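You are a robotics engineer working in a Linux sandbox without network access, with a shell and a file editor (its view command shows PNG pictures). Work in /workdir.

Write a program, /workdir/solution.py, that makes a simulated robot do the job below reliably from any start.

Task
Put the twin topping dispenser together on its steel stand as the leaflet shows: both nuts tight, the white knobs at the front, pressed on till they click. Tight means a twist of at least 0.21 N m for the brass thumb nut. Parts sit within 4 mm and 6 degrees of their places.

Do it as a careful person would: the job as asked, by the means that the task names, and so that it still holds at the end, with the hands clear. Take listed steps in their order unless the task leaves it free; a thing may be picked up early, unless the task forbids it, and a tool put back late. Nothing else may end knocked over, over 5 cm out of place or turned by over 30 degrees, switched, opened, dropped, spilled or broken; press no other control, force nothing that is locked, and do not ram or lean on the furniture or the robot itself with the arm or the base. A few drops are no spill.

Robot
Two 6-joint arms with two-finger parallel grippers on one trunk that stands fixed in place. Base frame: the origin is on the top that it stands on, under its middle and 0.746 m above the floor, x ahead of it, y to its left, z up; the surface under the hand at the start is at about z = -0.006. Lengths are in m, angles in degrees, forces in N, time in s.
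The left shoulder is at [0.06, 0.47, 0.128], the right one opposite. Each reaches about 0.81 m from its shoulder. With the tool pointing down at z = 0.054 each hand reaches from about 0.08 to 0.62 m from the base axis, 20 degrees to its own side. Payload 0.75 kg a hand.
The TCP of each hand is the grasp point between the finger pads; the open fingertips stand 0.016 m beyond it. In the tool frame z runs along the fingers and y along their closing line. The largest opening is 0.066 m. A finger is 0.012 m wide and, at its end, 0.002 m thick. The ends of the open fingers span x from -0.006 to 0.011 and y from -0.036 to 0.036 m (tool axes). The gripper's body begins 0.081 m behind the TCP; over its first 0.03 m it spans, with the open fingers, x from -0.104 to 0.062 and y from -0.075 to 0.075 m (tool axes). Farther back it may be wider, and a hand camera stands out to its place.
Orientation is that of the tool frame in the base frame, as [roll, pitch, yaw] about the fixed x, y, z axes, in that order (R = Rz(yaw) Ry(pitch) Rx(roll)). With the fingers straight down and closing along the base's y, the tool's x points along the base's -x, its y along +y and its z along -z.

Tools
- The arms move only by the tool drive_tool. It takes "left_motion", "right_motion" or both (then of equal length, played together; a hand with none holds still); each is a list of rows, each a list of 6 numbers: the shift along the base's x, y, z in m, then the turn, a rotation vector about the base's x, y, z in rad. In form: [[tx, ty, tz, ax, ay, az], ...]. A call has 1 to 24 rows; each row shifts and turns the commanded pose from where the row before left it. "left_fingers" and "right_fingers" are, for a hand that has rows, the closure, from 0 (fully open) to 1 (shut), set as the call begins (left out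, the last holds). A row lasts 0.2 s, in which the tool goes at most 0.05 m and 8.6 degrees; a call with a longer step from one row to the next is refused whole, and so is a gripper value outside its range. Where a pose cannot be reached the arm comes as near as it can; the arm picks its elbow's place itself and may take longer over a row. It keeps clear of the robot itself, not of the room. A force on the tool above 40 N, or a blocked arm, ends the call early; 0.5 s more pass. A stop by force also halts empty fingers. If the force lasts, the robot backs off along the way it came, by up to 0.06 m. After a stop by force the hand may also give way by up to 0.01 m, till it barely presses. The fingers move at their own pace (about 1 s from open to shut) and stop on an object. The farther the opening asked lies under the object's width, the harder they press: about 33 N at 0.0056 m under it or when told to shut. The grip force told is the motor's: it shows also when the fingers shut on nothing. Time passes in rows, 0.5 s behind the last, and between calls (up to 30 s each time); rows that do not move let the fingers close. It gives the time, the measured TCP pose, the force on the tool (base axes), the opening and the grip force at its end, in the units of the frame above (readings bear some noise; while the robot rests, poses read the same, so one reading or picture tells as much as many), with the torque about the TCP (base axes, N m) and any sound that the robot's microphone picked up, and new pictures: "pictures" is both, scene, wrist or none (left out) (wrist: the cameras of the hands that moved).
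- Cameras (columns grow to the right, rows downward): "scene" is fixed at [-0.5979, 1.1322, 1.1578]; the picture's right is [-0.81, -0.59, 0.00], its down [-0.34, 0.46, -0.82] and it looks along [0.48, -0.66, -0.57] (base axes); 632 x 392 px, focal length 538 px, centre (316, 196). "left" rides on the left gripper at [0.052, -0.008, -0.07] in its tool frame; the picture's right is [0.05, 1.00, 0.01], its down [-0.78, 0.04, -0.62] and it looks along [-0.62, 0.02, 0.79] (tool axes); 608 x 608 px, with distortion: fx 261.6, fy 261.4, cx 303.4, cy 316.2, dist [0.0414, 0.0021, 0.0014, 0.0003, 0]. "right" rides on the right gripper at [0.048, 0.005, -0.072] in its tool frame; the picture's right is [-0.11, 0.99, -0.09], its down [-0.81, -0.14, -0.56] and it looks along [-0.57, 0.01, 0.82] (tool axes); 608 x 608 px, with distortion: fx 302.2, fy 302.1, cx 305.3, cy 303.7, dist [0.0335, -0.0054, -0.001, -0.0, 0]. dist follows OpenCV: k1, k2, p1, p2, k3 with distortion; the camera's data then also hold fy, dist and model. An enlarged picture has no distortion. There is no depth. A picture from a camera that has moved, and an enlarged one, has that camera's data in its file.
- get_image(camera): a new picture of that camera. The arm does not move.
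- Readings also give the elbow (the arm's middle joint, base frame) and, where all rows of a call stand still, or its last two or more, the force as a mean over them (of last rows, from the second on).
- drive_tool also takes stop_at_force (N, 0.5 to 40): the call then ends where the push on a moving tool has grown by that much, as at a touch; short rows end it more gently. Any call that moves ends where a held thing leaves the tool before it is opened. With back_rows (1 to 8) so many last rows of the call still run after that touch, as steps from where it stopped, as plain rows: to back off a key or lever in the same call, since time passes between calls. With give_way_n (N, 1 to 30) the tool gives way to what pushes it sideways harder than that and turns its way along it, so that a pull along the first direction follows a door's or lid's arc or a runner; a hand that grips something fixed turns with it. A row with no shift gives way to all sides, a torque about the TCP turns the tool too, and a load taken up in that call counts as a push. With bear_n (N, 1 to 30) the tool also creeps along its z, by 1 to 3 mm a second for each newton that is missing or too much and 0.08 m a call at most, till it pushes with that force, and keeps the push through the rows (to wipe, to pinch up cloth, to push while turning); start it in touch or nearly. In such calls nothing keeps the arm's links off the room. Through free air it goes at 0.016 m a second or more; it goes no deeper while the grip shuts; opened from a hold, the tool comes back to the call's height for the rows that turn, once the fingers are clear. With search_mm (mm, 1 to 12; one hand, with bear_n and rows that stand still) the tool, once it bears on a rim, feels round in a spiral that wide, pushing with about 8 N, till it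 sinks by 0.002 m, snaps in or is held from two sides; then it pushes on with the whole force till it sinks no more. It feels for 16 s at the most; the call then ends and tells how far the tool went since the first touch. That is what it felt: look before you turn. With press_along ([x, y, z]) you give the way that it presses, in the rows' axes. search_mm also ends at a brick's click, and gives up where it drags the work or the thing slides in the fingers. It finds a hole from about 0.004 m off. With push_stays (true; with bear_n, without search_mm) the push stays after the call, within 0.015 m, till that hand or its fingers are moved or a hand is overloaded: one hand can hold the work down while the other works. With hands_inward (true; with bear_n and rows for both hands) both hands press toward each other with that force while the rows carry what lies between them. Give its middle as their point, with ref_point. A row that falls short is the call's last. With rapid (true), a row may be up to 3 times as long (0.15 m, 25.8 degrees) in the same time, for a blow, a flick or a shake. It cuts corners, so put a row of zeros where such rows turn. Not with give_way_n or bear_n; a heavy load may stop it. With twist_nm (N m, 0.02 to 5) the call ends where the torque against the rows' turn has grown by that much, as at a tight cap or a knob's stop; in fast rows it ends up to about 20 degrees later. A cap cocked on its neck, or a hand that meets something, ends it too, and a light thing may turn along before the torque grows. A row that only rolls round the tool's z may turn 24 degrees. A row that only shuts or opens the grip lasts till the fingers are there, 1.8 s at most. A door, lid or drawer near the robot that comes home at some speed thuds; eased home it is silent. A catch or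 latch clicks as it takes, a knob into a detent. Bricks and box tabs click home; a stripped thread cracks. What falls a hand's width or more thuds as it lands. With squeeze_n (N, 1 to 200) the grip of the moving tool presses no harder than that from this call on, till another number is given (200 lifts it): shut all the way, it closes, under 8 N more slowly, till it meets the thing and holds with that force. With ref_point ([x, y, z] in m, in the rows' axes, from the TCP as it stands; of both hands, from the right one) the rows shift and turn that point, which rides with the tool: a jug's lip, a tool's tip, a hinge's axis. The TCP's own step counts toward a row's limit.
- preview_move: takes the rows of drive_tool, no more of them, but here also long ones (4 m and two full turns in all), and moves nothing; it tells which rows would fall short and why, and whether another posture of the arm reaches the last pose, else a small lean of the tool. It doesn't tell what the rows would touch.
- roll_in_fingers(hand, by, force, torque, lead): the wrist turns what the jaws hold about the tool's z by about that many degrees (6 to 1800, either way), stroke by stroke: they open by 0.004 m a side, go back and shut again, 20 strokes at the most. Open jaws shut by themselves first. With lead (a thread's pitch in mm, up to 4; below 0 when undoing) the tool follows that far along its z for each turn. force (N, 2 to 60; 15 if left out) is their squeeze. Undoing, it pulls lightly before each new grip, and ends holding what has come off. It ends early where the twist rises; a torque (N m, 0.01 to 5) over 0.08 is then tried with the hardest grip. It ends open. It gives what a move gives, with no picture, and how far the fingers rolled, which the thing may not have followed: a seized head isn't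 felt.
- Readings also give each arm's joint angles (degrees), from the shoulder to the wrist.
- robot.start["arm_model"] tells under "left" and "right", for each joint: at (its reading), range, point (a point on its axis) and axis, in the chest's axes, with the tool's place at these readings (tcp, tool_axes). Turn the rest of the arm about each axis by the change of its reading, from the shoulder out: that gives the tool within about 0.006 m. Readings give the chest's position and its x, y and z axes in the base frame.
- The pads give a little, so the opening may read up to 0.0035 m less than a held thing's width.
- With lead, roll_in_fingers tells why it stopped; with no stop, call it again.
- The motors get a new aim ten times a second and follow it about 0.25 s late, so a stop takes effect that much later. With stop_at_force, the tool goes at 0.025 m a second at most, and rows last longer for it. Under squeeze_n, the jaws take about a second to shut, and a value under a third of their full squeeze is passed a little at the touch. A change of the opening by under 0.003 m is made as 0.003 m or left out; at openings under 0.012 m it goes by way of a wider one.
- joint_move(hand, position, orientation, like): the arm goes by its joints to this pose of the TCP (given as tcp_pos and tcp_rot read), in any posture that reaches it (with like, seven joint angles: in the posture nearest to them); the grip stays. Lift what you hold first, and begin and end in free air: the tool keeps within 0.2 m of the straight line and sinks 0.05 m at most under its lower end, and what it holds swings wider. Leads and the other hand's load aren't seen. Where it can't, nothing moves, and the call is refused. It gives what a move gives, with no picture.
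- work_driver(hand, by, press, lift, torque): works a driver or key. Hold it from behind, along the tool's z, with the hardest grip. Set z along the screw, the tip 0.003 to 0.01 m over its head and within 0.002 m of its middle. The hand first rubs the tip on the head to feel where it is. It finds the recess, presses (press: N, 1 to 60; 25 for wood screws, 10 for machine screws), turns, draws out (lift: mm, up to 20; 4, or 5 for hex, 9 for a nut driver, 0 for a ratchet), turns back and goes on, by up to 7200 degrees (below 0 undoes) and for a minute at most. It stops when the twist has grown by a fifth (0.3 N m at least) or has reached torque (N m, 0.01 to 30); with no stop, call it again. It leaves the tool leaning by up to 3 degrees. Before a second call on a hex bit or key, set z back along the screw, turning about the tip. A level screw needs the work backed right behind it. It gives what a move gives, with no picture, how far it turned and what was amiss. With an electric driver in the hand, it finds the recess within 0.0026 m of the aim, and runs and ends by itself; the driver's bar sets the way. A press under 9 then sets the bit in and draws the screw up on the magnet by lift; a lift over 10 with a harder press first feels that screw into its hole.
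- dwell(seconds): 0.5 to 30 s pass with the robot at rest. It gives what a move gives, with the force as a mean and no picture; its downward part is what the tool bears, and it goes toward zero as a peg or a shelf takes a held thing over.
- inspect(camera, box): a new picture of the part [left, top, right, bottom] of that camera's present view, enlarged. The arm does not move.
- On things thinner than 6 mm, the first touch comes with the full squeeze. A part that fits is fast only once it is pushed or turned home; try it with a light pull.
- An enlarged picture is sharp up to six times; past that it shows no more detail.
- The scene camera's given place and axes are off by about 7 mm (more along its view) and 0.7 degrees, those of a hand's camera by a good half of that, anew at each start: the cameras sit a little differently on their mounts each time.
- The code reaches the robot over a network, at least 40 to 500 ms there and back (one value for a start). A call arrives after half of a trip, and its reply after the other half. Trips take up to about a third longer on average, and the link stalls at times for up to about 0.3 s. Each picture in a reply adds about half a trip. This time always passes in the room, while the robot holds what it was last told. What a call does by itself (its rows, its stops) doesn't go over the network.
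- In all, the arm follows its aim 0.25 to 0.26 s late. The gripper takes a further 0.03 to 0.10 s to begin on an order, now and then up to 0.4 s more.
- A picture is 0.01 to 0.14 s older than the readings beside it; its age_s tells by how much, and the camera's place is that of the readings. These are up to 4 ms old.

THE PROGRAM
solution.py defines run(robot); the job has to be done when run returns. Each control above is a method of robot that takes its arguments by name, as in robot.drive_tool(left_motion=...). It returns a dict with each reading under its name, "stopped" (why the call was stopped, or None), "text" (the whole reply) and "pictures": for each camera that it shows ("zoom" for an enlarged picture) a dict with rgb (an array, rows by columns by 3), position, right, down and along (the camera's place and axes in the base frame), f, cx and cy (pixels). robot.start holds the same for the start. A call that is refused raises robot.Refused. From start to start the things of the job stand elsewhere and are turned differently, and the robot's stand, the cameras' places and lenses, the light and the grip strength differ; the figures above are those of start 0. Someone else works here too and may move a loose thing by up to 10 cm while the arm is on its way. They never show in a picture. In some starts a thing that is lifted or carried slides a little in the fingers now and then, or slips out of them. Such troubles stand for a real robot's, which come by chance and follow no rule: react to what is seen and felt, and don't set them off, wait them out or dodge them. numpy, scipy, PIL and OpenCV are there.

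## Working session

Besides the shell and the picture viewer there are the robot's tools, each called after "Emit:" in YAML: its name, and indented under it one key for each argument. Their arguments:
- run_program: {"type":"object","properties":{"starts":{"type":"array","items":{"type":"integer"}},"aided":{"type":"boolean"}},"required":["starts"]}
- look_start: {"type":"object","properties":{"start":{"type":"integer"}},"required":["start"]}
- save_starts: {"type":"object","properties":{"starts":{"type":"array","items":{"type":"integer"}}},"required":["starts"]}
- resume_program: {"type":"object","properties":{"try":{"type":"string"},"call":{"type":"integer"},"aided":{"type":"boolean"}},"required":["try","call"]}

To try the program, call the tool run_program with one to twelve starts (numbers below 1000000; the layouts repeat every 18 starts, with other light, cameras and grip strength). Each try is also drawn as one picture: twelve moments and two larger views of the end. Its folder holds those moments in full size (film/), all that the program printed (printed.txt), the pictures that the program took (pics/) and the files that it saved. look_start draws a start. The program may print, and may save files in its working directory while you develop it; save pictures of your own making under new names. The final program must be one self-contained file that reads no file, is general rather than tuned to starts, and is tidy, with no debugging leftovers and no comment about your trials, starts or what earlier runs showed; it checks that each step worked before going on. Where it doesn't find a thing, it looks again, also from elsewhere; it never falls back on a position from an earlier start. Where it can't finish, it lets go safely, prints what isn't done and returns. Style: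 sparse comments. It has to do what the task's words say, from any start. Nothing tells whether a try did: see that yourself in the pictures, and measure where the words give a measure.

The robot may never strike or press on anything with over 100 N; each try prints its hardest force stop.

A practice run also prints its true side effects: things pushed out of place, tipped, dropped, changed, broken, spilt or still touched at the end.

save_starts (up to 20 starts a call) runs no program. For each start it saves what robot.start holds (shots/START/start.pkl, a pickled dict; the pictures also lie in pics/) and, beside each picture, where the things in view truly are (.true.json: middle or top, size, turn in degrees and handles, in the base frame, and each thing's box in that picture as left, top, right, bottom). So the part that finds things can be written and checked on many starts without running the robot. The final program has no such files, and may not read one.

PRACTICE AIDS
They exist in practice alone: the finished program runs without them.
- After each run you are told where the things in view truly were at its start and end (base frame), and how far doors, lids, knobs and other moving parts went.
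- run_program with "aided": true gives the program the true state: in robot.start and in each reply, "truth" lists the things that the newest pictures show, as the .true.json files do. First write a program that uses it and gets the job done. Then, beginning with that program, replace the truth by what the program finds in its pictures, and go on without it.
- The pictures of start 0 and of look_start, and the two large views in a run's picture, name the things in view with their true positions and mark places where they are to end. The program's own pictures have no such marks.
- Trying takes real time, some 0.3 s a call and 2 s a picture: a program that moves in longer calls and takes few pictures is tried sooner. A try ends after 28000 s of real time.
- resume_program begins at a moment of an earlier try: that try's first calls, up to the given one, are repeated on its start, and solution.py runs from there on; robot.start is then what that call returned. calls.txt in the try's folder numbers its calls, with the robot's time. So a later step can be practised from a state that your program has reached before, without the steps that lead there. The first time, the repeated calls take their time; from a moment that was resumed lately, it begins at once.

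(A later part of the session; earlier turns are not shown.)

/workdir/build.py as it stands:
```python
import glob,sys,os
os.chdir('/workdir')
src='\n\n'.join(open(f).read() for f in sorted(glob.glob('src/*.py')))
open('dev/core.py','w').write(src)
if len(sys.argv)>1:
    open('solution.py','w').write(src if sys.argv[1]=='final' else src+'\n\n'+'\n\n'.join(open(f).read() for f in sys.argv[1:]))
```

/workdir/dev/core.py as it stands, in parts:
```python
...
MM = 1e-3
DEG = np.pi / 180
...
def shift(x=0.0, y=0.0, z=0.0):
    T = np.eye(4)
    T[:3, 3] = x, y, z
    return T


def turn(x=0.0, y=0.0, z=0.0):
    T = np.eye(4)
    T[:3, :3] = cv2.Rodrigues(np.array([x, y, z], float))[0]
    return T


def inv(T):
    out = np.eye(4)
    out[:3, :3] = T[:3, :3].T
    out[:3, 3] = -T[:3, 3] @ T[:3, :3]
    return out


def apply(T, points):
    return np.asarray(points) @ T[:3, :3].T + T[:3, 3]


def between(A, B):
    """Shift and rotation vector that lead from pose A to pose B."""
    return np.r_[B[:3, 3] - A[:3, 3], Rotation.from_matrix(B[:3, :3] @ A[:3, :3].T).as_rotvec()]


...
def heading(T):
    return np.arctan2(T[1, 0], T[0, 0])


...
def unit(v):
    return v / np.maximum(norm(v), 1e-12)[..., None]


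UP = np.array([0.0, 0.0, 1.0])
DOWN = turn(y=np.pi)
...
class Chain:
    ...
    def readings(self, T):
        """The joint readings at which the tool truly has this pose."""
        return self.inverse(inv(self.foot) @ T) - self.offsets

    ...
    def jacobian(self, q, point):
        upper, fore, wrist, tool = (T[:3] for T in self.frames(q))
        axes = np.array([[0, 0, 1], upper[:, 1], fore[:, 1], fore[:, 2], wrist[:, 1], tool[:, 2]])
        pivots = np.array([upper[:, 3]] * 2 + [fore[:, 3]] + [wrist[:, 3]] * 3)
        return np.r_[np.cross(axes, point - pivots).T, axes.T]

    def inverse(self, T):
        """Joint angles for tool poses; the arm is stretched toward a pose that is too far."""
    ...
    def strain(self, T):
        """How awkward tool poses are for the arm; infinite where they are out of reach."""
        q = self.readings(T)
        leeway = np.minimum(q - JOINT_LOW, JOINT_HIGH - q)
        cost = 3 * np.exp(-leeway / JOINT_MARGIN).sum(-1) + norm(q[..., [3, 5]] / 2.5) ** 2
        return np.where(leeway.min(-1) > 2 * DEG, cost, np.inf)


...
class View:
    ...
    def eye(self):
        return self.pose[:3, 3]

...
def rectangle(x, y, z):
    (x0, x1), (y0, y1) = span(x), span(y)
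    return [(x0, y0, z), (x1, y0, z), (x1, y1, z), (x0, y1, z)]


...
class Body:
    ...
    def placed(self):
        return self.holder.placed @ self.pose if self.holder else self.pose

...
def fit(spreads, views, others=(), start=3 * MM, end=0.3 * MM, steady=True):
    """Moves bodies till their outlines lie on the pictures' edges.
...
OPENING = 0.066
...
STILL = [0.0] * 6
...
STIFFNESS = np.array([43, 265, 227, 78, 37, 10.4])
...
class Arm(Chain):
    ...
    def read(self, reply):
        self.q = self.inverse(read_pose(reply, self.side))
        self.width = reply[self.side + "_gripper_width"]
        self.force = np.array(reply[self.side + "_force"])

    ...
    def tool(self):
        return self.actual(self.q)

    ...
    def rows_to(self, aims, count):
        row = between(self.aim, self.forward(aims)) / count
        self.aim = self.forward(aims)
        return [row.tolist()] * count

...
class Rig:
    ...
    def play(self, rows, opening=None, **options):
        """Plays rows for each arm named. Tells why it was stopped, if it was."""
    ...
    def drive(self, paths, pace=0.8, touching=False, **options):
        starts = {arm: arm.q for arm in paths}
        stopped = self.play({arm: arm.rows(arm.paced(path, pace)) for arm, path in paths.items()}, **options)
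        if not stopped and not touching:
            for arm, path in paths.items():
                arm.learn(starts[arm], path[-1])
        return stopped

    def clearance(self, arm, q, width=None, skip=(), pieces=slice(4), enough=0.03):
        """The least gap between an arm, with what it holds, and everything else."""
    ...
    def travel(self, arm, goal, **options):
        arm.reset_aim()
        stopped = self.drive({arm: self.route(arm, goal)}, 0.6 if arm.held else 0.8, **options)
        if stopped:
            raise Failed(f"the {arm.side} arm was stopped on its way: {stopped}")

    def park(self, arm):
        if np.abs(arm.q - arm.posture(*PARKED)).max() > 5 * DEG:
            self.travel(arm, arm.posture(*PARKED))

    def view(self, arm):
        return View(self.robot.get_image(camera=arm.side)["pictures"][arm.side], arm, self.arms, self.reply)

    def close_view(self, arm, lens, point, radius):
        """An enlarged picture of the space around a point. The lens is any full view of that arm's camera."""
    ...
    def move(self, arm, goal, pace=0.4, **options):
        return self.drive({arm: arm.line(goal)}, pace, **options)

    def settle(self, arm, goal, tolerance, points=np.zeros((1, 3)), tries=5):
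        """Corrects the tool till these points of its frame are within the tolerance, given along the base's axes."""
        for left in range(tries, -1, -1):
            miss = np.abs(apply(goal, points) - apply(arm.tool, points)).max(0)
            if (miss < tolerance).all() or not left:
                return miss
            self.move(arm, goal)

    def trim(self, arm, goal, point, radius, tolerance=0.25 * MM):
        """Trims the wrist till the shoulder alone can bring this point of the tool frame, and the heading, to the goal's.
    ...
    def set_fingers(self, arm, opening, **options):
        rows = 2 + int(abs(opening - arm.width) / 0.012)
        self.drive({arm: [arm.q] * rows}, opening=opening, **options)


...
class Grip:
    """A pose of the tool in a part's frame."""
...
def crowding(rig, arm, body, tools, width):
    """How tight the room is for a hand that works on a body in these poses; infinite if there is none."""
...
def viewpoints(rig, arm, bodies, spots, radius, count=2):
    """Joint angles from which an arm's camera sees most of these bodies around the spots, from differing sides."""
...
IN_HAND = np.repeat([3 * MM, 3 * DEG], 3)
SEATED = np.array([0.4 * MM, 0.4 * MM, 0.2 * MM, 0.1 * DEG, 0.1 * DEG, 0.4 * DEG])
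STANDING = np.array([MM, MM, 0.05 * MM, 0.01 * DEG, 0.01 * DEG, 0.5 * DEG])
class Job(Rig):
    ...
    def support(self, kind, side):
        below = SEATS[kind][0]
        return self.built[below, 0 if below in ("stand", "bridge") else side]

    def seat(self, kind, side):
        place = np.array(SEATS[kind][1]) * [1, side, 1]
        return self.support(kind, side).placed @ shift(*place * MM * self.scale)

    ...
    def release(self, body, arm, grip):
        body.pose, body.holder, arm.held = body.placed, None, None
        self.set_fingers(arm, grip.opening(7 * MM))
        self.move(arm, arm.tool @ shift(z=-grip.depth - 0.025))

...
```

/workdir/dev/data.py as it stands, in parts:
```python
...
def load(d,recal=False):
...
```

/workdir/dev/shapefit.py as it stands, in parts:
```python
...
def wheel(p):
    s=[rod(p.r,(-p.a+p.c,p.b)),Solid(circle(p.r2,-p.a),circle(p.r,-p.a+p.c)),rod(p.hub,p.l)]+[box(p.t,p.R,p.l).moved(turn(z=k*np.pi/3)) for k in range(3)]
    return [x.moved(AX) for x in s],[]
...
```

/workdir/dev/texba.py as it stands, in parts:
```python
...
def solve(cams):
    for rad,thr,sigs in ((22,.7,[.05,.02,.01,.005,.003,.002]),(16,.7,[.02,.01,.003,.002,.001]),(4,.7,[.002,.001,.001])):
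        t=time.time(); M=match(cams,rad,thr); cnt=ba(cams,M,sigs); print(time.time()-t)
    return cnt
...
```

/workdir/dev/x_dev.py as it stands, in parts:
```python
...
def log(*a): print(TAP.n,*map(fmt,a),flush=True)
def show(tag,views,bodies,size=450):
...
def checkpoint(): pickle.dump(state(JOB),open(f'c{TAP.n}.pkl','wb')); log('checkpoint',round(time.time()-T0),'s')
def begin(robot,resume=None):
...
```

View /workdir/runs/023_start2/v566_press.jpg

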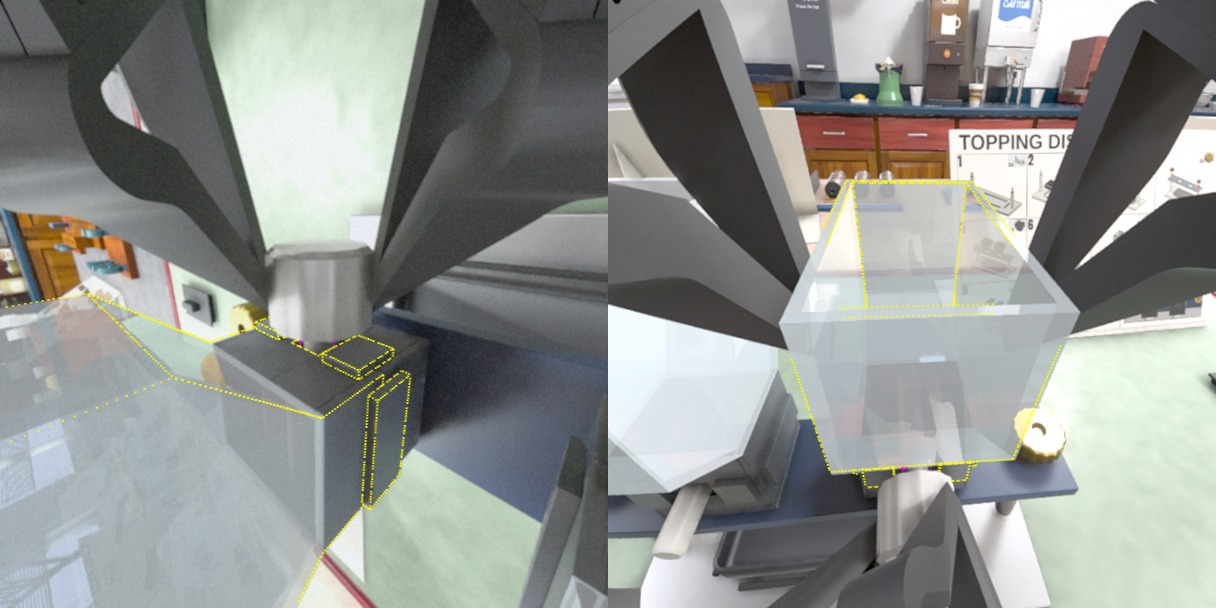

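```bash
cd /workdir && ls runs/020_start2/*.jpg runs/018_start2/*.jpg; cat runs/018_start2/printed.txt | cut -c1-260; cat dev/mont.py
```

```text
runs/018_start2/v524_look.jpg
runs/018_start2/v540_measure.jpg
runs/018_start2/v547_measure.jpg
runs/018_start2/v550_measure.jpg
runs/018_start2/v553_measure.jpg
runs/018_start2/v556_measure.jpg
runs/018_start2/v559_measure.jpg
runs/018_start2/v562_measure.jpg
runs/018_start2/v565_measure.jpg
runs/018_start2/v568_measure.jpg
runs/020_start2/v549_p.jpg
runs/020_start2/v554_p.jpg
runs/020_start2/v558_p.jpg
runs/020_start2/v560_p.jpg
520 1 5.2 left 50 [0.8 -0.4 -0.5] [-86.0, 25.0, 94.0, 79.0, 53.0, 20.0]
524 look [-0.6 0.4 0.4 | 0.0 -0.0 0.8] 0.648
528 width 0.0323 0.0341 [0.9 0.3 -0.5 | 0.1 0.1 -0.2]
540 measure [0.3 -0.2 -0.0 | -3.6 -0.4 -0.1] [0.4 0.1 -0.4 | -0.1 -0.1 0.2] [0.74, 0.72, 0.56, 0.62, 0.61, 0.45]
544 [0.6 0.2 0.4]
544 checkpoint 70 s
547 measure [0.5 -0.3 0.2 | -0.2 -0.2 0.0] [0.3 -0.2 -0.0 | -0.0 -0.0 -0.1] [0.76, 0.63, 0.63, 0.42]
547 x -56 [-55.4 0.7 -0.3 | -0.0 -0.2 0.0] [-0.5, -8.2, -1.2] stand [293.6 4.0 -7.4 | 0.0 0.1 5.7] wheel [-1.0 -0.9 51.4]
550 measure [0.0 0.1 -0.1 | -0.3 -0.1 0.2] [0.1 0.1 -0.1 | -0.0 -0.1 0.1] [0.78, 0.62, 0.61, 0.4]
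550 x -52 [-53.8 0.8 -0.6 | 0.1 -0.2 -0.1] [-0.1, -9.0, -2.7] stand [293.6 4.1 -7.4 | 0.0 0.1 5.7] wheel [-1.0 -0.9 51.4]
553 measure [-0.0 0.1 0.0 | -0.4 -0.0 -0.2] [0.4 -0.5 -0.2 | -0.0 -0.0 1.2] [0.78, 0.65, 0.59, 0.34]
553 x -48 [-54.0 1.4 -0.5 | -0.1 1.3 -1.3] [-2.2, -7.7, -1.9] stand [293.6 4.0 -7.4 | 0.0 0.1 5.6] wheel [-0.9 -1.2 51.3]
556 measure [-0.0 -0.1 -0.1 | -0.1 0.1 0.0] [-0.1 -0.5 0.3 | 0.1 0.0 0.8] [0.79, 0.62, 0.61, 0.35]
556 x -44 [-53.2 0.3 -0.1 | -0.4 1.5 -1.1] [-4.5, 10.0, 2.2] stand [293.6 3.7 -7.4 | 0.0 0.1 5.7] wheel [-0.9 -1.1 51.5]
559 measure [0.0 -0.2 -0.4 | -0.2 -0.0 0.0] [0.2 -1.3 0.7 | 0.5 -0.2 -0.0] [0.78, 0.63, 0.6, 0.08]
559 x -40 [-53.5 -1.6 -0.2 | -0.7 1.2 -0.6] [-4.8, 9.0, 2.1] stand [293.3 3.4 -7.4 | 0.0 0.1 5.7] wheel [-0.9 -1.3 51.4]
562 measure [-0.1 -0.0 0.3 | -0.9 -0.2 -0.0] [0.2 -1.1 0.9 | 0.3 0.1 0.6] [0.78, 0.63, 0.59, 0.3]
562 x -36 [-53.6 -0.6 -0.2 | -1.5 1.5 -1.5] [-7.6, 14.2, 3.2] stand [293.6 3.2 -7.4 | 0.0 0.1 5.7] wheel [-0.9 -1.9 51.6]
565 measure [0.2 0.0 0.1 | -1.4 -0.2 0.1] [0.1 -0.7 0.7 | 0.2 0.0 0.2] [0.79, 0.65, 0.57, 0.4]
565 x -32 [-53.7 -0.6 -0.4 | -1.7 1.3 -0.9] [-9.1, 14.9, 4.6] stand [293.6 3.3 -7.4 | 0.0 0.1 5.7] wheel [-0.9 -2.4 51.8]
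568 measure [0.0 -0.0 -0.2 | -1.0 -0.2 0.0] [0.2 -0.7 0.3 | 0.2 0.0 0.1] [0.79, 0.64, 0.55, 0.42]
568 x -28 [-53.8 -0.4 -0.4 | -1.6 1.5 -0.9] [-11.6, 19.4, 4.3] stand [293.6 3.3 -7.4 | 0.0 0.1 5.7] wheel [-0.9 -2.6 51.9]
import sys, numpy as np
from PIL import Image
import argparse
p=argparse.ArgumentParser(); p.add_argument('files',nargs='+'); p.add_argument('-c',type=int,default=2); p.add_argument('-r',action='store_true'); p.add_argument('-o',default='/tmp/m.png'); p.add_argument('-s',type=float,default=1); p.add_argument('-g',type=float,default=1)
a=p.parse_args()
from PIL import ImageDraw
ims=[]
for f in a.files:
    im=Image.open(f).convert('RGB')
    if a.r: im=im.rotate(180)
    if a.g!=1: im=Image.fromarray((255*(np.asarray(im)/255.)**a.g).astype(np.uint8))
    if a.s!=1: im=im.resize((int(im.width*a.s),int(im.height*a.s)),Image.LANCZOS)
    ImageDraw.Draw(im).text((3,3),f.split('/')[-1],fill=(255,0,255))
    ims.append(im)
w=max(i.width for i in ims);h=max(i.height for i in ims)
n=len(ims);R=(n+a.c-1)//a.c
o=Image.new('RGB',(w*a.c,h*R))
for k,i in enumerate(ims): o.paste(i,((k%a.c)*w,(k//a.c)*h))
o.save(a.o)
```

```bash
cd /workdir && python3 - <<'E'
import cv2,numpy as np,pickle
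raw=pickle.load(open('runs/023_start2/v566_press.pkl','rb'))[1]
a=raw[1][0]['rgb'][::-1,::-1,::-1]; b=raw[0][0]['rgb'][::-1,::-1,::-1]
r=pickle.load(open('runs/018_start2/v540_measure.pkl','rb'))[1]
r2=pickle.load(open('runs/020_start2/v558_p.pkl','rb'))[1]
r3=pickle.load(open('runs/018_start2/v524_look.pkl','rb'))[1]
z=lambda im:cv2.resize(im,(500,500),interpolation=cv2.INTER_CUBIC)
f=lambda x:x[0]['rgb'][::-1,::-1,::-1]
print(f(r[0]).shape)
cv2.imwrite('/tmp/m.png',np.vstack([np.hstack([z(a[450:580,20:150]),z(b[230:400,240:410]),z(f(r3[0])[150:450,150:450])]),np.hstack([z(f(r[0])[120:490,120:490]),z(f(r[1])[120:490,120:490]),z(f(r2[0]))])]))
E
```

```text
(608, 608, 3)
```

View /tmp/m.png

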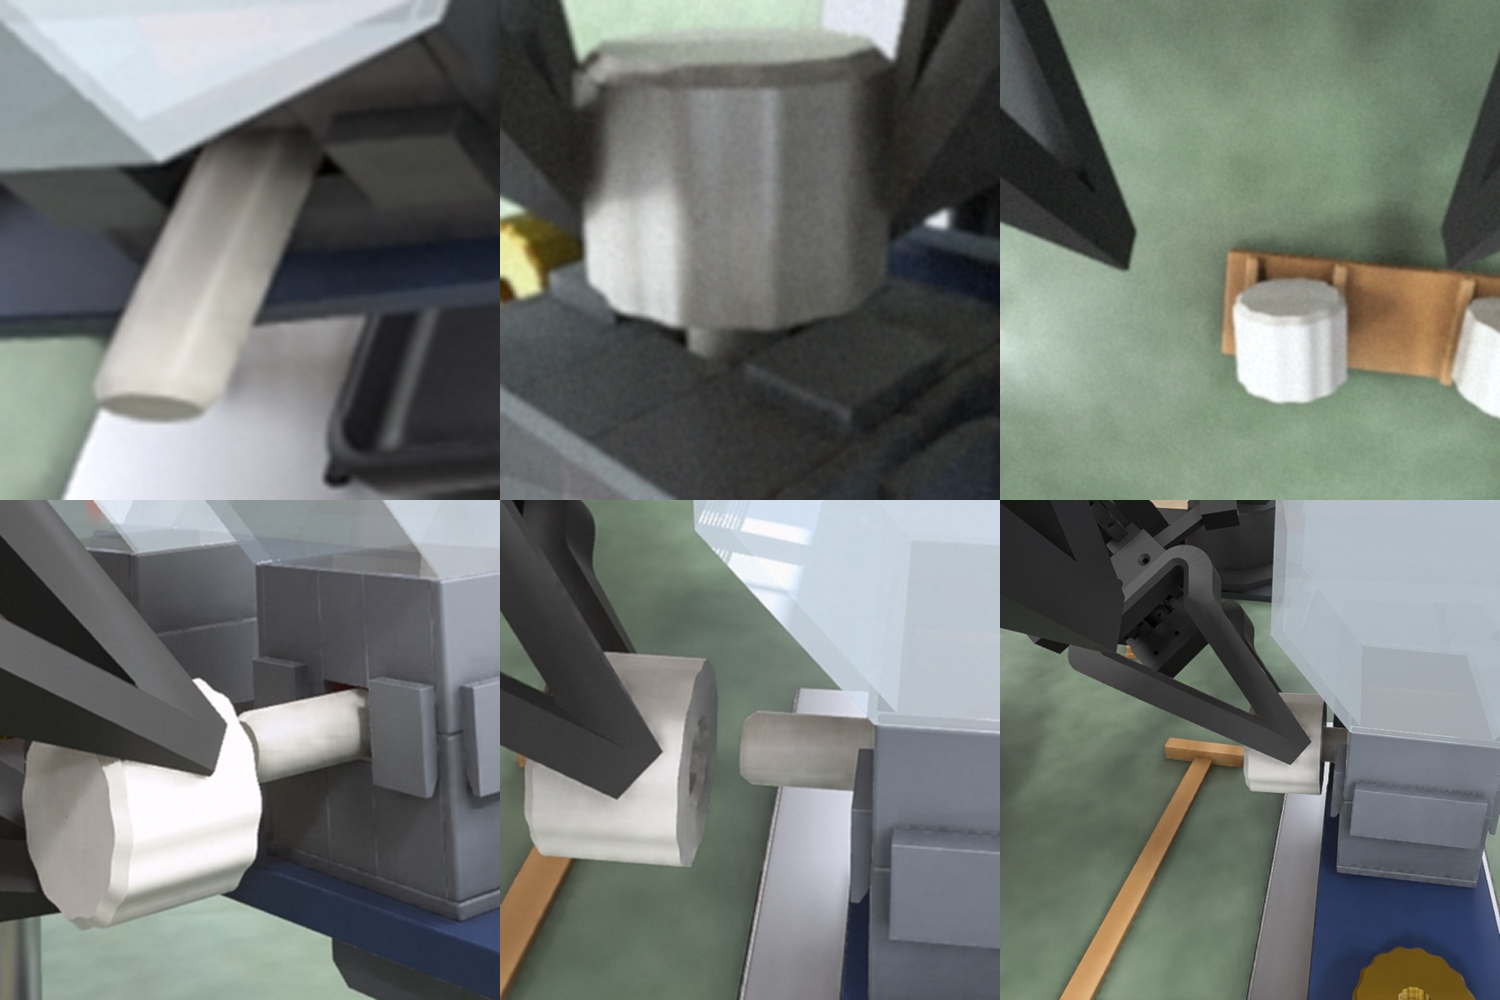

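```bash
cd /workdir && cat > dev/x_a.py <<'E'
def touch_pose(rig, arm, body, face):
    tips = np.array(rectangle((-3, 6.3), 2, 16)) * MM
    poses, costs = [], []
    for swing, pitch, roll in itertools.product(range(-50, 51, 10), range(-10, 51, 10), range(0, 360, 30)):
        pose = turn(z=swing * DEG) @ turn(y=(90 - pitch) * DEG) @ DOWN @ turn(z=roll * DEG)
        corners = apply(pose, tips)
        poses.append(face @ shift(*-corners[corners[:, 0] < corners[:, 0].min() + MM].mean(0)) @ pose)
        costs.append(1 + pose[0, 2])
    costs, best = costs + arm.strain(np.array(poses)), (None, np.inf)
    for i in np.argsort(costs):
        if costs[i] < best[1]:
            cost = costs[i] + crowding(rig, arm, body, [shift(*face[:3, 0] * gap) @ poses[i] for gap in (3 * MM, 15 * MM)], 0)
            if cost<np.inf and rig.clearance(arm,arm.readings(poses[i]),0,rig.bodies)>.01: best = min(best, (poses[i], cost), key=lambda option: option[1])
    return best
def push(job,D,P,Fs):
    R=job.bodies[0].pose[:3,:3]; arm=list(D)[0]
    T={a:a.tool for a in D}; A0={a:a.inverse(a.aim) for a in D}
    J={a:a.jacobian(a.q+a.offsets,P[a]) for a in D}; trim={a:np.zeros(6) for a in D}; hist=[A0]
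    def rep(F):
        E={a:np.r_[apply(a.tool@inv(T[a]),P[a])-P[a],between(T[a],a.tool)[3:]] for a in D}
        log(F,*[x for a in D for x in ((E[a].reshape(2,3)@R).ravel(),((a.inverse(a.aim)-a.q)/DEG).round(1).tolist())],job.reply.get('heard','')); return E
    for F in Fs:
        aims={a:A0[a]+J[a][:3].T@(D[a]*F)/STIFFNESS+np.linalg.solve(J[a],trim[a]) for a in D}; hist.append(aims)
        W=np.zeros((6,2)); W[3:5]=np.linalg.pinv((R.T@J[arm][:3])[1:,3:5],.2)
        s=job.play({a:sum((a.rows_to(aims[a]+W@d*.0015*(a is arm),1) for d in np.array([(0,0),(1,0),(0,1),(-1,0),(0,-1),(.5,0),(0,0),(0,0)])),[]) for a in D})
        E=rep(F)
        if s or 'heard' in job.reply or E[arm][:3]@R[:,0]>.022: break
        for a in D:
            e=E[a].copy(); d=unit(D[a]); e[:3]-=d*(e[:3]@d)
            dead=np.repeat([.7*MM,.5*DEG],3); trim[a]-=.7*(e-np.clip(e,-dead,dead))
    if not s: job.play({a:sum((a.rows_to(h[a],1) for h in hist[::-1]),[]) for a in D})
    rep(0)
def look(job,a,body,wheel,tag):
    spot=apply(wheel.placed,(-.035,0,0)); V=[]
    for q in viewpoints(job,a,[body,wheel],[spot],.03):
        job.travel(a,q,opening=OPENING); V.append(job.close_view(a,job.lenses[a],spot,.045))
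    fit({**{b: SEATED*3 if b.holder else STANDING for b in job.built.values()}, body: IN_HAND}, V, job.bodies, 2 * MM, 0.25 * MM, steady=False)
    log(tag,between(np.eye(4),inv(wheel.holder.placed)@body.placed),wheel.pose[:3,3]); show(tag,V,[body,wheel])
def run(robot):
    job=begin(robot,('023_start2',552)); side=-1; arm,back=job.arms; body=arm.held; wheel=job.support('knob',side); hopper=job.built['hopper',side]
    R=job.bodies[0].pose[:3,:3]; u=R[:,0]
    push(job,{arm:u,back:-.8*UP-.15*u},{arm:body.placed[:3,3],back:back.tool[:3,3]},(1,2,3,4,5))
    job.set_fingers(back,OPENING); job.move(back,back.tool@shift(z=-.06))
    look(job,back,body,wheel,'held')
    show('far',[job.view(back)],[body])
    job.release(body,arm,Grip(body.shape,inv(body.pose),.034,0)); job.park(arm)
    look(job,back,body,wheel,'free'); checkpoint()
    face=shift(*apply(body.placed,(-.013,0,0)))@turn(z=heading(job.bodies[0].pose)+np.pi)
    pose,c=touch_pose(job,back,body,face); log(c,pose[:3,2].round(2).tolist())
    job.travel(back,back.readings(shift(*-u*.015)@pose),opening=0)
    job.settle(back,shift(*-u*.004)@pose,MM); job.move(back,pose,.06,touching=True); checkpoint()
    push(job,{back:u},{back:face[:3,3]},range(1,14))
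    job.move(back,shift(*-u*.015)@back.tool,.15)
    look(job,back,body,wheel,'end')
E
python3 build.py dev/x_dev.py dev/x_a.py
```

```text
(no output)
```

Emit:
resume_program:
  try: "023_start2"
  call: 552

```text
start 2: the program ran to its end; ended at 1577 s after 49 calls; force stops 0; side effects: none; picture: runs/024_start2/film.png
truly, at the start (base frame, m): spill dish middle [0.23, -0.296, 0.002], turned -73.0 degrees; dispenser bridge middle [0.167, 0.036, 0.008], turned 89.0 degrees; topping chute middle [0.299, 0.213, 0.019], turned -56.0 degrees; paddle wheel middle [0.187, 0.313, 0.013], turned -101.0 degrees; topping hopper middle [0.436, 0.23, 0.055], turned 166.0 degrees; hopper lid middle [0.297, 0.455, 0.006], turned -61.0 degrees; topping chute middle [0.05, -0.272, 0.019], turned -132.0 degrees; paddle wheel middle [0.424, -0.25, 0.013], turned -85.0 degrees; topping hopper middle [0.46, 0.013, 0.055], turned 102.0 degrees; hopper lid middle [0.435, -0.451, 0.006], turned -174.0 degrees; brass thumb nut middle [0.077, 0.121, 0.0], turned -111.0 degrees; paddle knob middle [0.03, 0.309, 0.014], turned 104.0 degrees; brass thumb nut middle [0.272, -0.21, 0.0], turned -78.0 degrees; paddle knob middle [0.047, 0.242, 0.014], turned -68.0 degrees; leaflet middle [0.615, -0.273, 0.115], turned -81.0 degrees
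truly, at the end (base frame, m): spill dish middle [0.295, 0.008, 0.015], turned -84.0 degrees; dispenser bridge middle [0.295, 0.007, 0.101], turned 96.0 degrees; topping chute middle [0.289, 0.056, 0.108], turned -84.0 degrees; paddle wheel middle [0.278, 0.056, 0.133], turned -84.0 degrees; topping hopper middle [0.29, 0.056, 0.187], turned -84.0 degrees; hopper lid middle [0.297, 0.455, 0.006], turned -61.0 degrees; topping chute middle [0.3, -0.042, 0.108], turned -84.0 degrees; paddle wheel middle [0.291, -0.043, 0.133], turned -86.0 degrees; topping hopper middle [0.3, -0.042, 0.187], turned 96.0 degrees; hopper lid middle [0.435, -0.451, 0.006], turned -174.0 degrees; brass thumb nut middle [0.28, 0.131, 0.113], turned 11.0 degrees; paddle knob middle [0.03, 0.309, 0.014], turned 104.0 degrees; brass thumb nut middle [0.307, -0.116, 0.113], turned -160.0 degrees; paddle knob middle [0.206, -0.033, 0.005], turned -75.0 degrees; dispenser stand middle [0.294, 0.007, 0.054], turned -84.0 degrees; bridge rest middle [0.162, 0.007, -0.002], turned -89.0 degrees
553 1 [7.5 1.9 0.5 | -0.1 -0.2 0.6] [0.2, -1.5, -0.2, 0.1, -0.2, 0.3] [0.4 -0.1 -0.0 | -0.0 -0.0 -0.1] [-0.4, 0.1, -0.5, 0.2, 0.2, 0.1] 
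554 2 [10.2 2.2 0.6 | 0.0 -0.3 0.7] [0.6, -1.4, -0.3, 0.1, 0.0, 0.1] [0.3 0.2 0.1 | 0.2 -0.0 -0.3] [-0.3, 0.2, -0.4, 0.2, 0.4, -0.2] 
555 3 [10.7 2.1 1.0 | 0.2 -0.4 0.6] [1.3, -1.3, -0.4, 0.2, 0.1, -0.1] [0.1 0.3 0.0 | 0.2 -0.0 -0.6] [-0.3, 0.1, -0.2, 0.3, 0.3, -0.5] 
556 4 [11.3 2.3 1.0 | 0.2 -0.4 0.6] [1.9, -1.1, -0.7, 0.2, 0.2, 0.0] [0.3 0.4 -0.0 | 0.2 -0.1 -0.4] [-0.2, 0.3, -0.2, 0.5, 0.4, -0.4] 
557 5 [11.3 1.8 1.5 | -0.0 -0.3 0.9] [2.7, -1.0, -0.6, 0.4, 0.2, 0.3] [0.1 0.6 -0.0 | 0.2 -0.1 -0.3] [-0.2, 0.3, -0.1, 0.5, 0.5, -0.4] 
558 0 [4.2 1.1 -0.3 | -0.2 -0.1 0.2] [-0.2, -1.5, -0.3, -0.0, -0.3, 0.5] [0.1 0.7 -0.1 | -0.1 -0.0 -0.2] [-0.6, -0.2, -0.2, 0.2, -0.1, -0.1] 
565 held [-51.6 -0.5 50.6 | -45.6 0.0 0.8] [-0.5 -0.5 51.5]
576 free [-51.3 -0.0 48.2 | -47.7 -12.2 -7.1] [-0.5 0.1 51.6]
576 checkpoint 117 s
576 0.425 [0.76, -0.06, -0.64]
580 checkpoint 125 s
581 1 [2.8 -1.3 -1.1 | 0.2 -0.1 -0.3] [-0.4, -1.3, -0.2, -0.3, 0.1, 0.3] 
582 2 [3.1 -2.2 -1.6 | -0.0 0.2 -0.4] [-0.8, -1.3, -0.3, -0.6, 0.0, 0.5] 
583 3 [4.2 -3.3 -1.6 | -0.2 0.1 -0.5] [-1.2, -1.1, -0.8, -0.6, 0.1, 0.4] 
584 4 [6.9 -2.5 1.5 | 0.1 -0.1 -0.9] [-1.4, -0.9, -0.7, -0.6, 0.1, 0.2] 
585 5 [7.3 -1.7 1.9 | 0.3 0.1 -0.6] [-1.8, -0.6, -0.8, -0.8, 0.2, 0.3] 
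586 6 [7.5 -1.5 1.9 | 0.4 0.2 -0.7] [-2.3, -0.5, -0.7, -1.1, 0.1, 0.3] 
587 7 [7.8 -1.5 1.9 | 0.7 0.2 -0.9] [-2.8, -0.4, -0.7, -1.2, 0.0, -0.0] 
588 8 [8.0 -0.7 1.7 | 0.5 0.1 -0.6] [-3.3, -0.4, -0.6, -1.3, -0.1, 0.1] 
589 9 [8.2 -0.3 1.6 | 0.7 0.2 -0.5] [-3.8, -0.3, -0.6, -1.4, 0.0, 0.1] 
590 10 [9.0 -0.7 1.8 | 0.7 0.1 -0.5] [-4.3, -0.2, -0.7, -1.4, 0.2, -0.0] 
591 11 [9.2 -0.7 1.9 | 0.6 0.1 -0.5] [-4.8, -0.1, -0.6, -1.6, 0.1, 0.1] 
592 12 [9.4 -0.9 1.8 | 0.7 0.3 -0.6] [-5.2, 0.0, -0.5, -1.8, 0.1, 0.1] 
593 13 [10.7 -0.9 2.2 | 0.8 0.2 -0.8] [-5.6, 0.0, -0.4, -1.9, -0.0, -0.0] 
594 0 [1.9 -0.5 -0.7 | 0.1 0.2 -0.3] [0.1, -1.4, 0.2, -0.5, -0.2, 0.8] 
596   > drive_tool heard: thud
601 end [-49.5 -0.7 45.1 | -48.3 -8.3 -4.6] [-0.5 0.5 51.7]
```

```bash
cd /workdir
cat > dev/x_a.py <<'E'
def run(robot):
    job=begin(robot,('018_start2',544)); side=-1; arm,back=job.arms; body=arm.held; wheel=job.support('knob',side); hopper=job.built['hopper',side]
    R=job.bodies[0].pose[:3,:3]; u=R[:,0]
    spot=apply(wheel.placed,(-.035,0,0)); O=wheel.placed[:3,3]
    def look(tag):
        V=[job.close_view(back,job.lenses[back],spot,.05),job.view(arm)]
        fit({**{b: SEATED*[3,3,3,10,10,3] if b.holder else STANDING for b in job.built.values()}, body: IN_HAND*[1,1,1,.01,1,1]}, V, job.bodies, 2 * MM, 0.25 * MM, steady=False)
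        W=wheel.placed; log('   knob-shaft tip',(body.placed[:3,3]-apply(W,(-.046,0,0)))@R,'axis',(body.placed[:3,0]-W[:3,0])@R*.0573,'in chute',apply(inv(wheel.holder.placed),body.placed[:3,3]),'chute',between(job.seat('chute',side),wheel.holder.placed)); show(tag,V,[body,wheel])
    S=[0,3,4]; K=STIFFNESS*1.5
    at=lambda:(body.placed[:3,3]-O)@R
    aims=arm.inverse(arm.aim)
    for x in (-.058,-.054,-.05,-.047,-.044,-.042):
        J=R.T@arm.jacobian(arm.q+arm.offsets,body.placed[:3,3])[:3]; q=arm.q.copy(); q[S]+=np.linalg.solve(J[:,S],[x,0,0]-at())
        job.drive({arm:[q]},.06,touching=True); log(x,at())
        if x>-.048: look('in')
    W=np.zeros((6,3)); W[S]=np.linalg.inv(J[:,S]); A0=arm.inverse(arm.aim); trim=np.zeros(3)
    for F in (1,1,2,4,6,8,10,12,14,16):
        aims=A0+J[0]*F/K*[1,1,1,1,.5,1]+W@trim
        share=np.linspace(0,1,13)[1:]; sp=(.003 if F<3 else .001)*np.sin(np.pi*share).clip(0)**.7*np.exp(4j*np.pi*share)
        s=job.play({arm:sum((arm.rows_to(aims+W@[0,d.real,d.imag],1) for d in sp),[])})
        log(F,at(),((arm.inverse(arm.aim)-arm.q)/DEG).round(1).tolist()); h='heard' in job.reply
        if F in(2,8,14) or h: look('p')
        if s or h: break
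        trim-=.5*at()*[0,1,F<5]
    job.play({arm:arm.rows_to(arm.q+arm.lag,8)}); log(at()); look('e')
E
python3 build.py dev/x_dev.py dev/x_a.py
```

```text
(no output)
```

Emit:
resume_program:
  try: "018_start2"
  call: 544

```text
start 2: the program ran to its end; ended at 1488 s after 33 calls; force stops 0; side effects: topping knob1 is still touched; picture: runs/025_start2/film.png
truly, at the start (base frame, m): spill dish middle [0.23, -0.296, 0.002], turned -73.0 degrees; dispenser bridge middle [0.167, 0.036, 0.008], turned 89.0 degrees; topping chute middle [0.299, 0.213, 0.019], turned -56.0 degrees; paddle wheel middle [0.187, 0.313, 0.013], turned -101.0 degrees; topping hopper middle [0.436, 0.23, 0.055], turned 166.0 degrees; hopper lid middle [0.297, 0.455, 0.006], turned -61.0 degrees; topping chute middle [0.05, -0.272, 0.019], turned -132.0 degrees; paddle wheel middle [0.424, -0.25, 0.013], turned -85.0 degrees; topping hopper middle [0.46, 0.013, 0.055], turned 102.0 degrees; hopper lid middle [0.435, -0.451, 0.006], turned -174.0 degrees; brass thumb nut middle [0.077, 0.121, 0.0], turned -111.0 degrees; paddle knob middle [0.03, 0.309, 0.014], turned 104.0 degrees; brass thumb nut middle [0.272, -0.21, 0.0], turned -78.0 degrees; paddle knob middle [0.047, 0.242, 0.014], turned -68.0 degrees; leaflet middle [0.615, -0.273, 0.115], turned -81.0 degrees
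truly, at the end (base frame, m): spill dish middle [0.295, 0.008, 0.015], turned -84.0 degrees; dispenser bridge middle [0.294, 0.007, 0.101], turned 96.0 degrees; topping chute middle [0.289, 0.056, 0.108], turned -84.0 degrees; paddle wheel middle [0.278, 0.056, 0.133], turned -84.0 degrees; topping hopper middle [0.289, 0.056, 0.187], turned -84.0 degrees; hopper lid middle [0.297, 0.455, 0.006], turned -61.0 degrees; topping chute middle [0.3, -0.043, 0.108], turned -84.0 degrees; paddle wheel middle [0.292, -0.044, 0.134], turned -84.0 degrees; topping hopper middle [0.3, -0.042, 0.187], turned 96.0 degrees; hopper lid middle [0.435, -0.451, 0.006], turned -174.0 degrees; paddle knob middle [0.03, 0.309, 0.014], turned 104.0 degrees; brass thumb nut middle [0.307, -0.116, 0.113], turned -160.0 degrees; paddle knob middle [0.257, -0.048, 0.134], turned -84.0 degrees; dispenser stand middle [0.293, 0.007, 0.054], turned -84.0 degrees; bridge rest middle [0.162, 0.007, -0.002], turned -89.0 degrees; leaflet middle [0.615, -0.273, 0.115], turned -81.0 degrees
545 -0.058 [-58.8 0.2 0.3]
546 -0.054 [-54.7 0.5 -0.2]
547 -0.05 [-53.6 0.1 -0.6]
548 -0.047 [-53.5 -0.7 -0.5]
550    knob-shaft tip [-7.7 0.2 -0.7] axis [-0.0 -1.7 -0.4] in chute [-54.7 -1.5 50.8] chute [0.9 -0.4 0.2 | -0.2 -0.3 0.2]
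551 -0.044 [-53.3 -1.7 -0.9]
553    knob-shaft tip [-7.8 0.3 -0.7] axis [0.0 -2.7 -0.5] in chute [-54.7 -1.6 50.9] chute [0.8 -0.7 0.1 | -0.4 -0.3 0.7]
554 -0.042 [-53.4 -2.1 -1.0]
556    knob-shaft tip [-8.1 0.2 -0.7] axis [0.0 -3.0 -1.2] in chute [-55.0 -1.8 50.7] chute [0.9 -1.0 0.1 | -0.1 -0.4 0.8]
557 1 [-42.5 -0.2 -0.3] [0.6, -0.4, -0.2, 0.1, -0.1, 0.0]
558 1 [-42.4 -0.4 -0.4] [0.6, -0.5, -0.1, 0.1, -0.1, 0.2]
559 2 [-42.4 0.2 -0.8] [1.1, -0.5, -0.2, 0.1, -0.1, -0.1]
561    knob-shaft tip [2.7 0.7 -0.5] axis [0.0 -1.2 -0.1] in chute [-44.3 -0.2 51.2] chute [0.7 -1.2 0.0 | -0.2 0.3 0.1]
562 4 [-42.6 -0.0 -0.1] [2.1, -0.6, -0.1, 0.3, -0.1, -0.3]
563 6 [-42.3 -0.4 0.2] [3.0, -0.6, -0.1, 0.1, 0.2, 0.3]
564 8 [-42.0 0.2 0.4] [4.0, -0.6, -0.1, 0.0, 0.1, 0.4]
566    knob-shaft tip [2.8 0.4 -0.6] axis [0.0 -0.5 0.9] in chute [-44.1 -0.0 51.0] chute [0.4 -1.3 0.2 | -0.5 1.4 0.1]
567 10 [-41.8 0.1 0.3] [5.0, -0.6, -0.0, 0.3, 0.2, 0.1]
568 12 [-41.6 0.2 0.5] [5.9, -0.6, -0.0, 0.3, 0.3, 0.0]
569 14 [-41.3 -0.3 1.4] [6.9, -0.6, 0.1, 0.2, 0.2, 0.4]
571    knob-shaft tip [2.7 0.0 -0.9] axis [0.0 -0.3 2.4] in chute [-44.2 -0.6 50.6] chute [-0.0 -1.5 0.4 | -0.6 2.7 0.0]
572   > drive_tool heard: snap | stopped in row 4 (left hand): the arm was blocked; the commanded pose is now the measured one
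572 16 [-41.3 0.3 1.7] [0.1, -0.1, 0.1, 0.0, -0.4, 0.0]
574    knob-shaft tip [3.6 -1.2 1.1] axis [-0.0 0.1 0.8] in chute [-43.4 -0.5 53.2] chute [0.7 -1.6 -0.2 | -0.4 0.6 0.0]
575 [-41.5 0.0 1.6]
577    knob-shaft tip [4.0 -1.2 1.0] axis [-0.0 0.2 0.7] in chute [-43.3 -0.4 53.3] chute [0.9 -1.7 -0.3 | -0.3 0.2 -0.0]
```

```bash
cd /workdir && python3 - <<'E'
s=open('dev/x_a.py').read()
s=s.replace("(-.058,-.054,-.05,-.047,-.044,-.042)","(-.058,-.054)").replace("for F in (1,1,2,4,6,8,10,12,14,16)","for F in (1.5,2.5,2.9)")
s=s[:s.index("    job.play({arm:arm.rows_to(arm.q+arm.lag,8)})")]+'''    checkpoint(); A1=arm.inverse(arm.aim); A1[0]=arm.q[0]; sg=np.sign(J[0,0]); e0=np.eye(6)[0]
    for backoff,deg in ((2,2.5),(3,3.5),(4,4.5),(5,5.5),(6,6.5)):
        job.play({arm:arm.rows_to(A1-e0*(backoff*MM/J[0,0]+sg*.15*DEG),3)+[STILL]}); log('back',at())
        s=job.play({arm:arm.rows_to(A1+J[0]/K*[1,0,0,1,.4,1]*deg*DEG/abs(J[0,0]/K[0]),1)+[STILL]*2},rapid=True)
        log(deg,at(),((arm.inverse(arm.aim)-arm.q)/DEG).round(1).tolist())
        if s or 'heard' in job.reply: break
    job.play({arm:arm.rows_to(arm.q+arm.lag,8)}); log(at()); look('e')
'''
open('dev/x_a.py','w').write(s)
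E
python3 build.py dev/x_dev.py dev/x_a.py
```

```text
(no output)
```

Emit:
resume_program:
  try: "018_start2"
  call: 544

```text
start 2: the program ran to its end; ended at 1467 s after 18 calls; force stops 0; side effects: topping knob1 is still touched; picture: runs/026_start2/film.png
truly, at the start (base frame, m): spill dish middle [0.23, -0.296, 0.002], turned -73.0 degrees; dispenser bridge middle [0.167, 0.036, 0.008], turned 89.0 degrees; topping chute middle [0.299, 0.213, 0.019], turned -56.0 degrees; paddle wheel middle [0.187, 0.313, 0.013], turned -101.0 degrees; topping hopper middle [0.436, 0.23, 0.055], turned 166.0 degrees; hopper lid middle [0.297, 0.455, 0.006], turned -61.0 degrees; topping chute middle [0.05, -0.272, 0.019], turned -132.0 degrees; paddle wheel middle [0.424, -0.25, 0.013], turned -85.0 degrees; topping hopper middle [0.46, 0.013, 0.055], turned 102.0 degrees; hopper lid middle [0.435, -0.451, 0.006], turned -174.0 degrees; brass thumb nut middle [0.077, 0.121, 0.0], turned -111.0 degrees; paddle knob middle [0.03, 0.309, 0.014], turned 104.0 degrees; brass thumb nut middle [0.272, -0.21, 0.0], turned -78.0 degrees; paddle knob middle [0.047, 0.242, 0.014], turned -68.0 degrees; leaflet middle [0.615, -0.273, 0.115], turned -81.0 degrees
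truly, at the end (base frame, m): spill dish middle [0.295, 0.008, 0.015], turned -84.0 degrees; dispenser bridge middle [0.294, 0.007, 0.101], turned 96.0 degrees; topping chute middle [0.289, 0.056, 0.108], turned -84.0 degrees; paddle wheel middle [0.278, 0.056, 0.133], turned -84.0 degrees; topping hopper middle [0.289, 0.056, 0.187], turned -84.0 degrees; hopper lid middle [0.297, 0.455, 0.006], turned -61.0 degrees; topping chute middle [0.3, -0.042, 0.108], turned -84.0 degrees; paddle wheel middle [0.292, -0.042, 0.133], turned -83.0 degrees; topping hopper middle [0.3, -0.042, 0.187], turned 96.0 degrees; hopper lid middle [0.435, -0.451, 0.006], turned -174.0 degrees; paddle knob middle [0.03, 0.309, 0.014], turned 104.0 degrees; brass thumb nut middle [0.307, -0.116, 0.113], turned -161.0 degrees; paddle knob middle [0.256, -0.046, 0.132], turned -84.0 degrees; dispenser stand middle [0.293, 0.007, 0.054], turned -84.0 degrees; bridge rest middle [0.162, 0.007, -0.002], turned -89.0 degrees; leaflet middle [0.615, -0.273, 0.115], turned -81.0 degrees
545 -0.058 [-58.8 0.2 0.3]
546 -0.054 [-54.7 0.5 -0.2]
547 1.5 [-47.7 1.9 -0.7] [0.2, -0.4, -0.2, -0.1, -0.2, 0.2]
548 2.5 [-43.9 1.6 -0.1] [0.3, -0.4, -0.2, -0.1, -0.1, 0.4]
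549 2.9 [-43.5 1.3 -0.5] [0.4, -0.5, -0.3, -0.1, -0.1, -0.0]
549 checkpoint 35 s
550 back [-44.1 1.8 -0.4]
551 2.5 [-42.9 1.5 -0.2] [2.5, -0.5, -0.1, 0.1, -0.2, -0.2]
552 back [-44.8 2.3 -0.9]
553 3.5 [-42.6 1.7 0.2] [3.5, -0.5, -0.1, -0.0, -0.2, 0.3]
554 back [-44.8 2.3 -0.8]
555 4.5 [-42.8 1.9 0.0] [4.5, -0.5, -0.2, 0.1, -0.0, -0.1]
556 back [-46.4 1.9 -1.0]
557 5.5 [-42.9 1.8 0.1] [5.5, -0.5, -0.1, 0.2, 0.0, -0.1]
558 back [-46.1 1.7 -0.8]
559 6.5 [-42.9 1.3 -0.2] [6.6, -0.7, 0.0, 0.2, -0.0, 0.0]
560 [-43.1 2.1 -0.4]
562    knob-shaft tip [2.6 -0.2 -0.4] axis [0.0 0.6 0.7] in chute [-44.4 0.6 51.2] chute [0.7 0.0 -0.1 | -0.1 0.2 0.0]
```

```bash
cd /workdir
cat > dev/x_a.py <<'E'
def run(robot):
    job=begin(robot,('023_start2',552)); side=-1; arm,back=job.arms; body=arm.held; wheel=job.support('knob',side); hopper=job.built['hopper',side]
    R=job.bodies[0].pose[:3,:3]; u=R[:,0]; O=wheel.placed[:3,3]
    S=[0,3,4]; K=STIFFNESS*1.5*[1,1,1,1,2,1]; B0=back.tool
    at=lambda:(body.placed[:3,3]-O)@R
    for x in (-.058,-.054):
        J=R.T@arm.jacobian(arm.q+arm.offsets,body.placed[:3,3])[:3]; q=arm.q.copy(); q[S]+=np.linalg.solve(J[:,S],[x,0,0]-at())
        job.drive({arm:[q]},.06,touching=True); log(x,at())
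    W=np.zeros((6,3)); W[S]=np.linalg.inv(J[:,S]); A0=arm.inverse(arm.aim)+W@([-.043,0,0]-at()); H0=back.inverse(back.aim); JH=back.jacobian(back.q,back.tool[:3,3])[:3]
    def rep(F): log(F,at(),((arm.inverse(arm.aim)-arm.q)/DEG).round(1).tolist(),list(arm.force),between(B0,back.tool),list(back.force),job.reply['time'])
    for F in (0,1):
        aims=A0+J[0]*F/K
        share=np.linspace(0,1,13)[1:]; sp=.003*np.sin(np.pi*share).clip(0)**.7*np.exp(4j*np.pi*share)
        s=job.play({arm:sum((arm.rows_to(aims+W@[0,d.real,d.imag],1) for d in sp),[])}); rep(F)
    checkpoint()
    for F in (13,16,18,20,23,26,29):
        job.play({arm:arm.rows_to(A0+J[0]*8/K,3),back:back.rows_to(H0+JH.T@(-.9*UP-.1*u)*F/K,3)})
        s=job.play({arm:arm.rows_to(A0+J[0]*F/K,1)+[STILL]+arm.rows_to(A0+J[0]*8/K,1)},rapid=True); rep(F)
    job.play({a:a.rows_to(a.q+a.lag,8) for a in job.arms}); rep(0)
    V=[job.view(a) for a in job.arms]; b=body.placed; fit({body:IN_HAND},V,job.bodies); log(between(b,body.placed)); show('e',V,[body,hopper])
E
python3 build.py dev/x_dev.py dev/x_a.py
```

```text
(no output)
```

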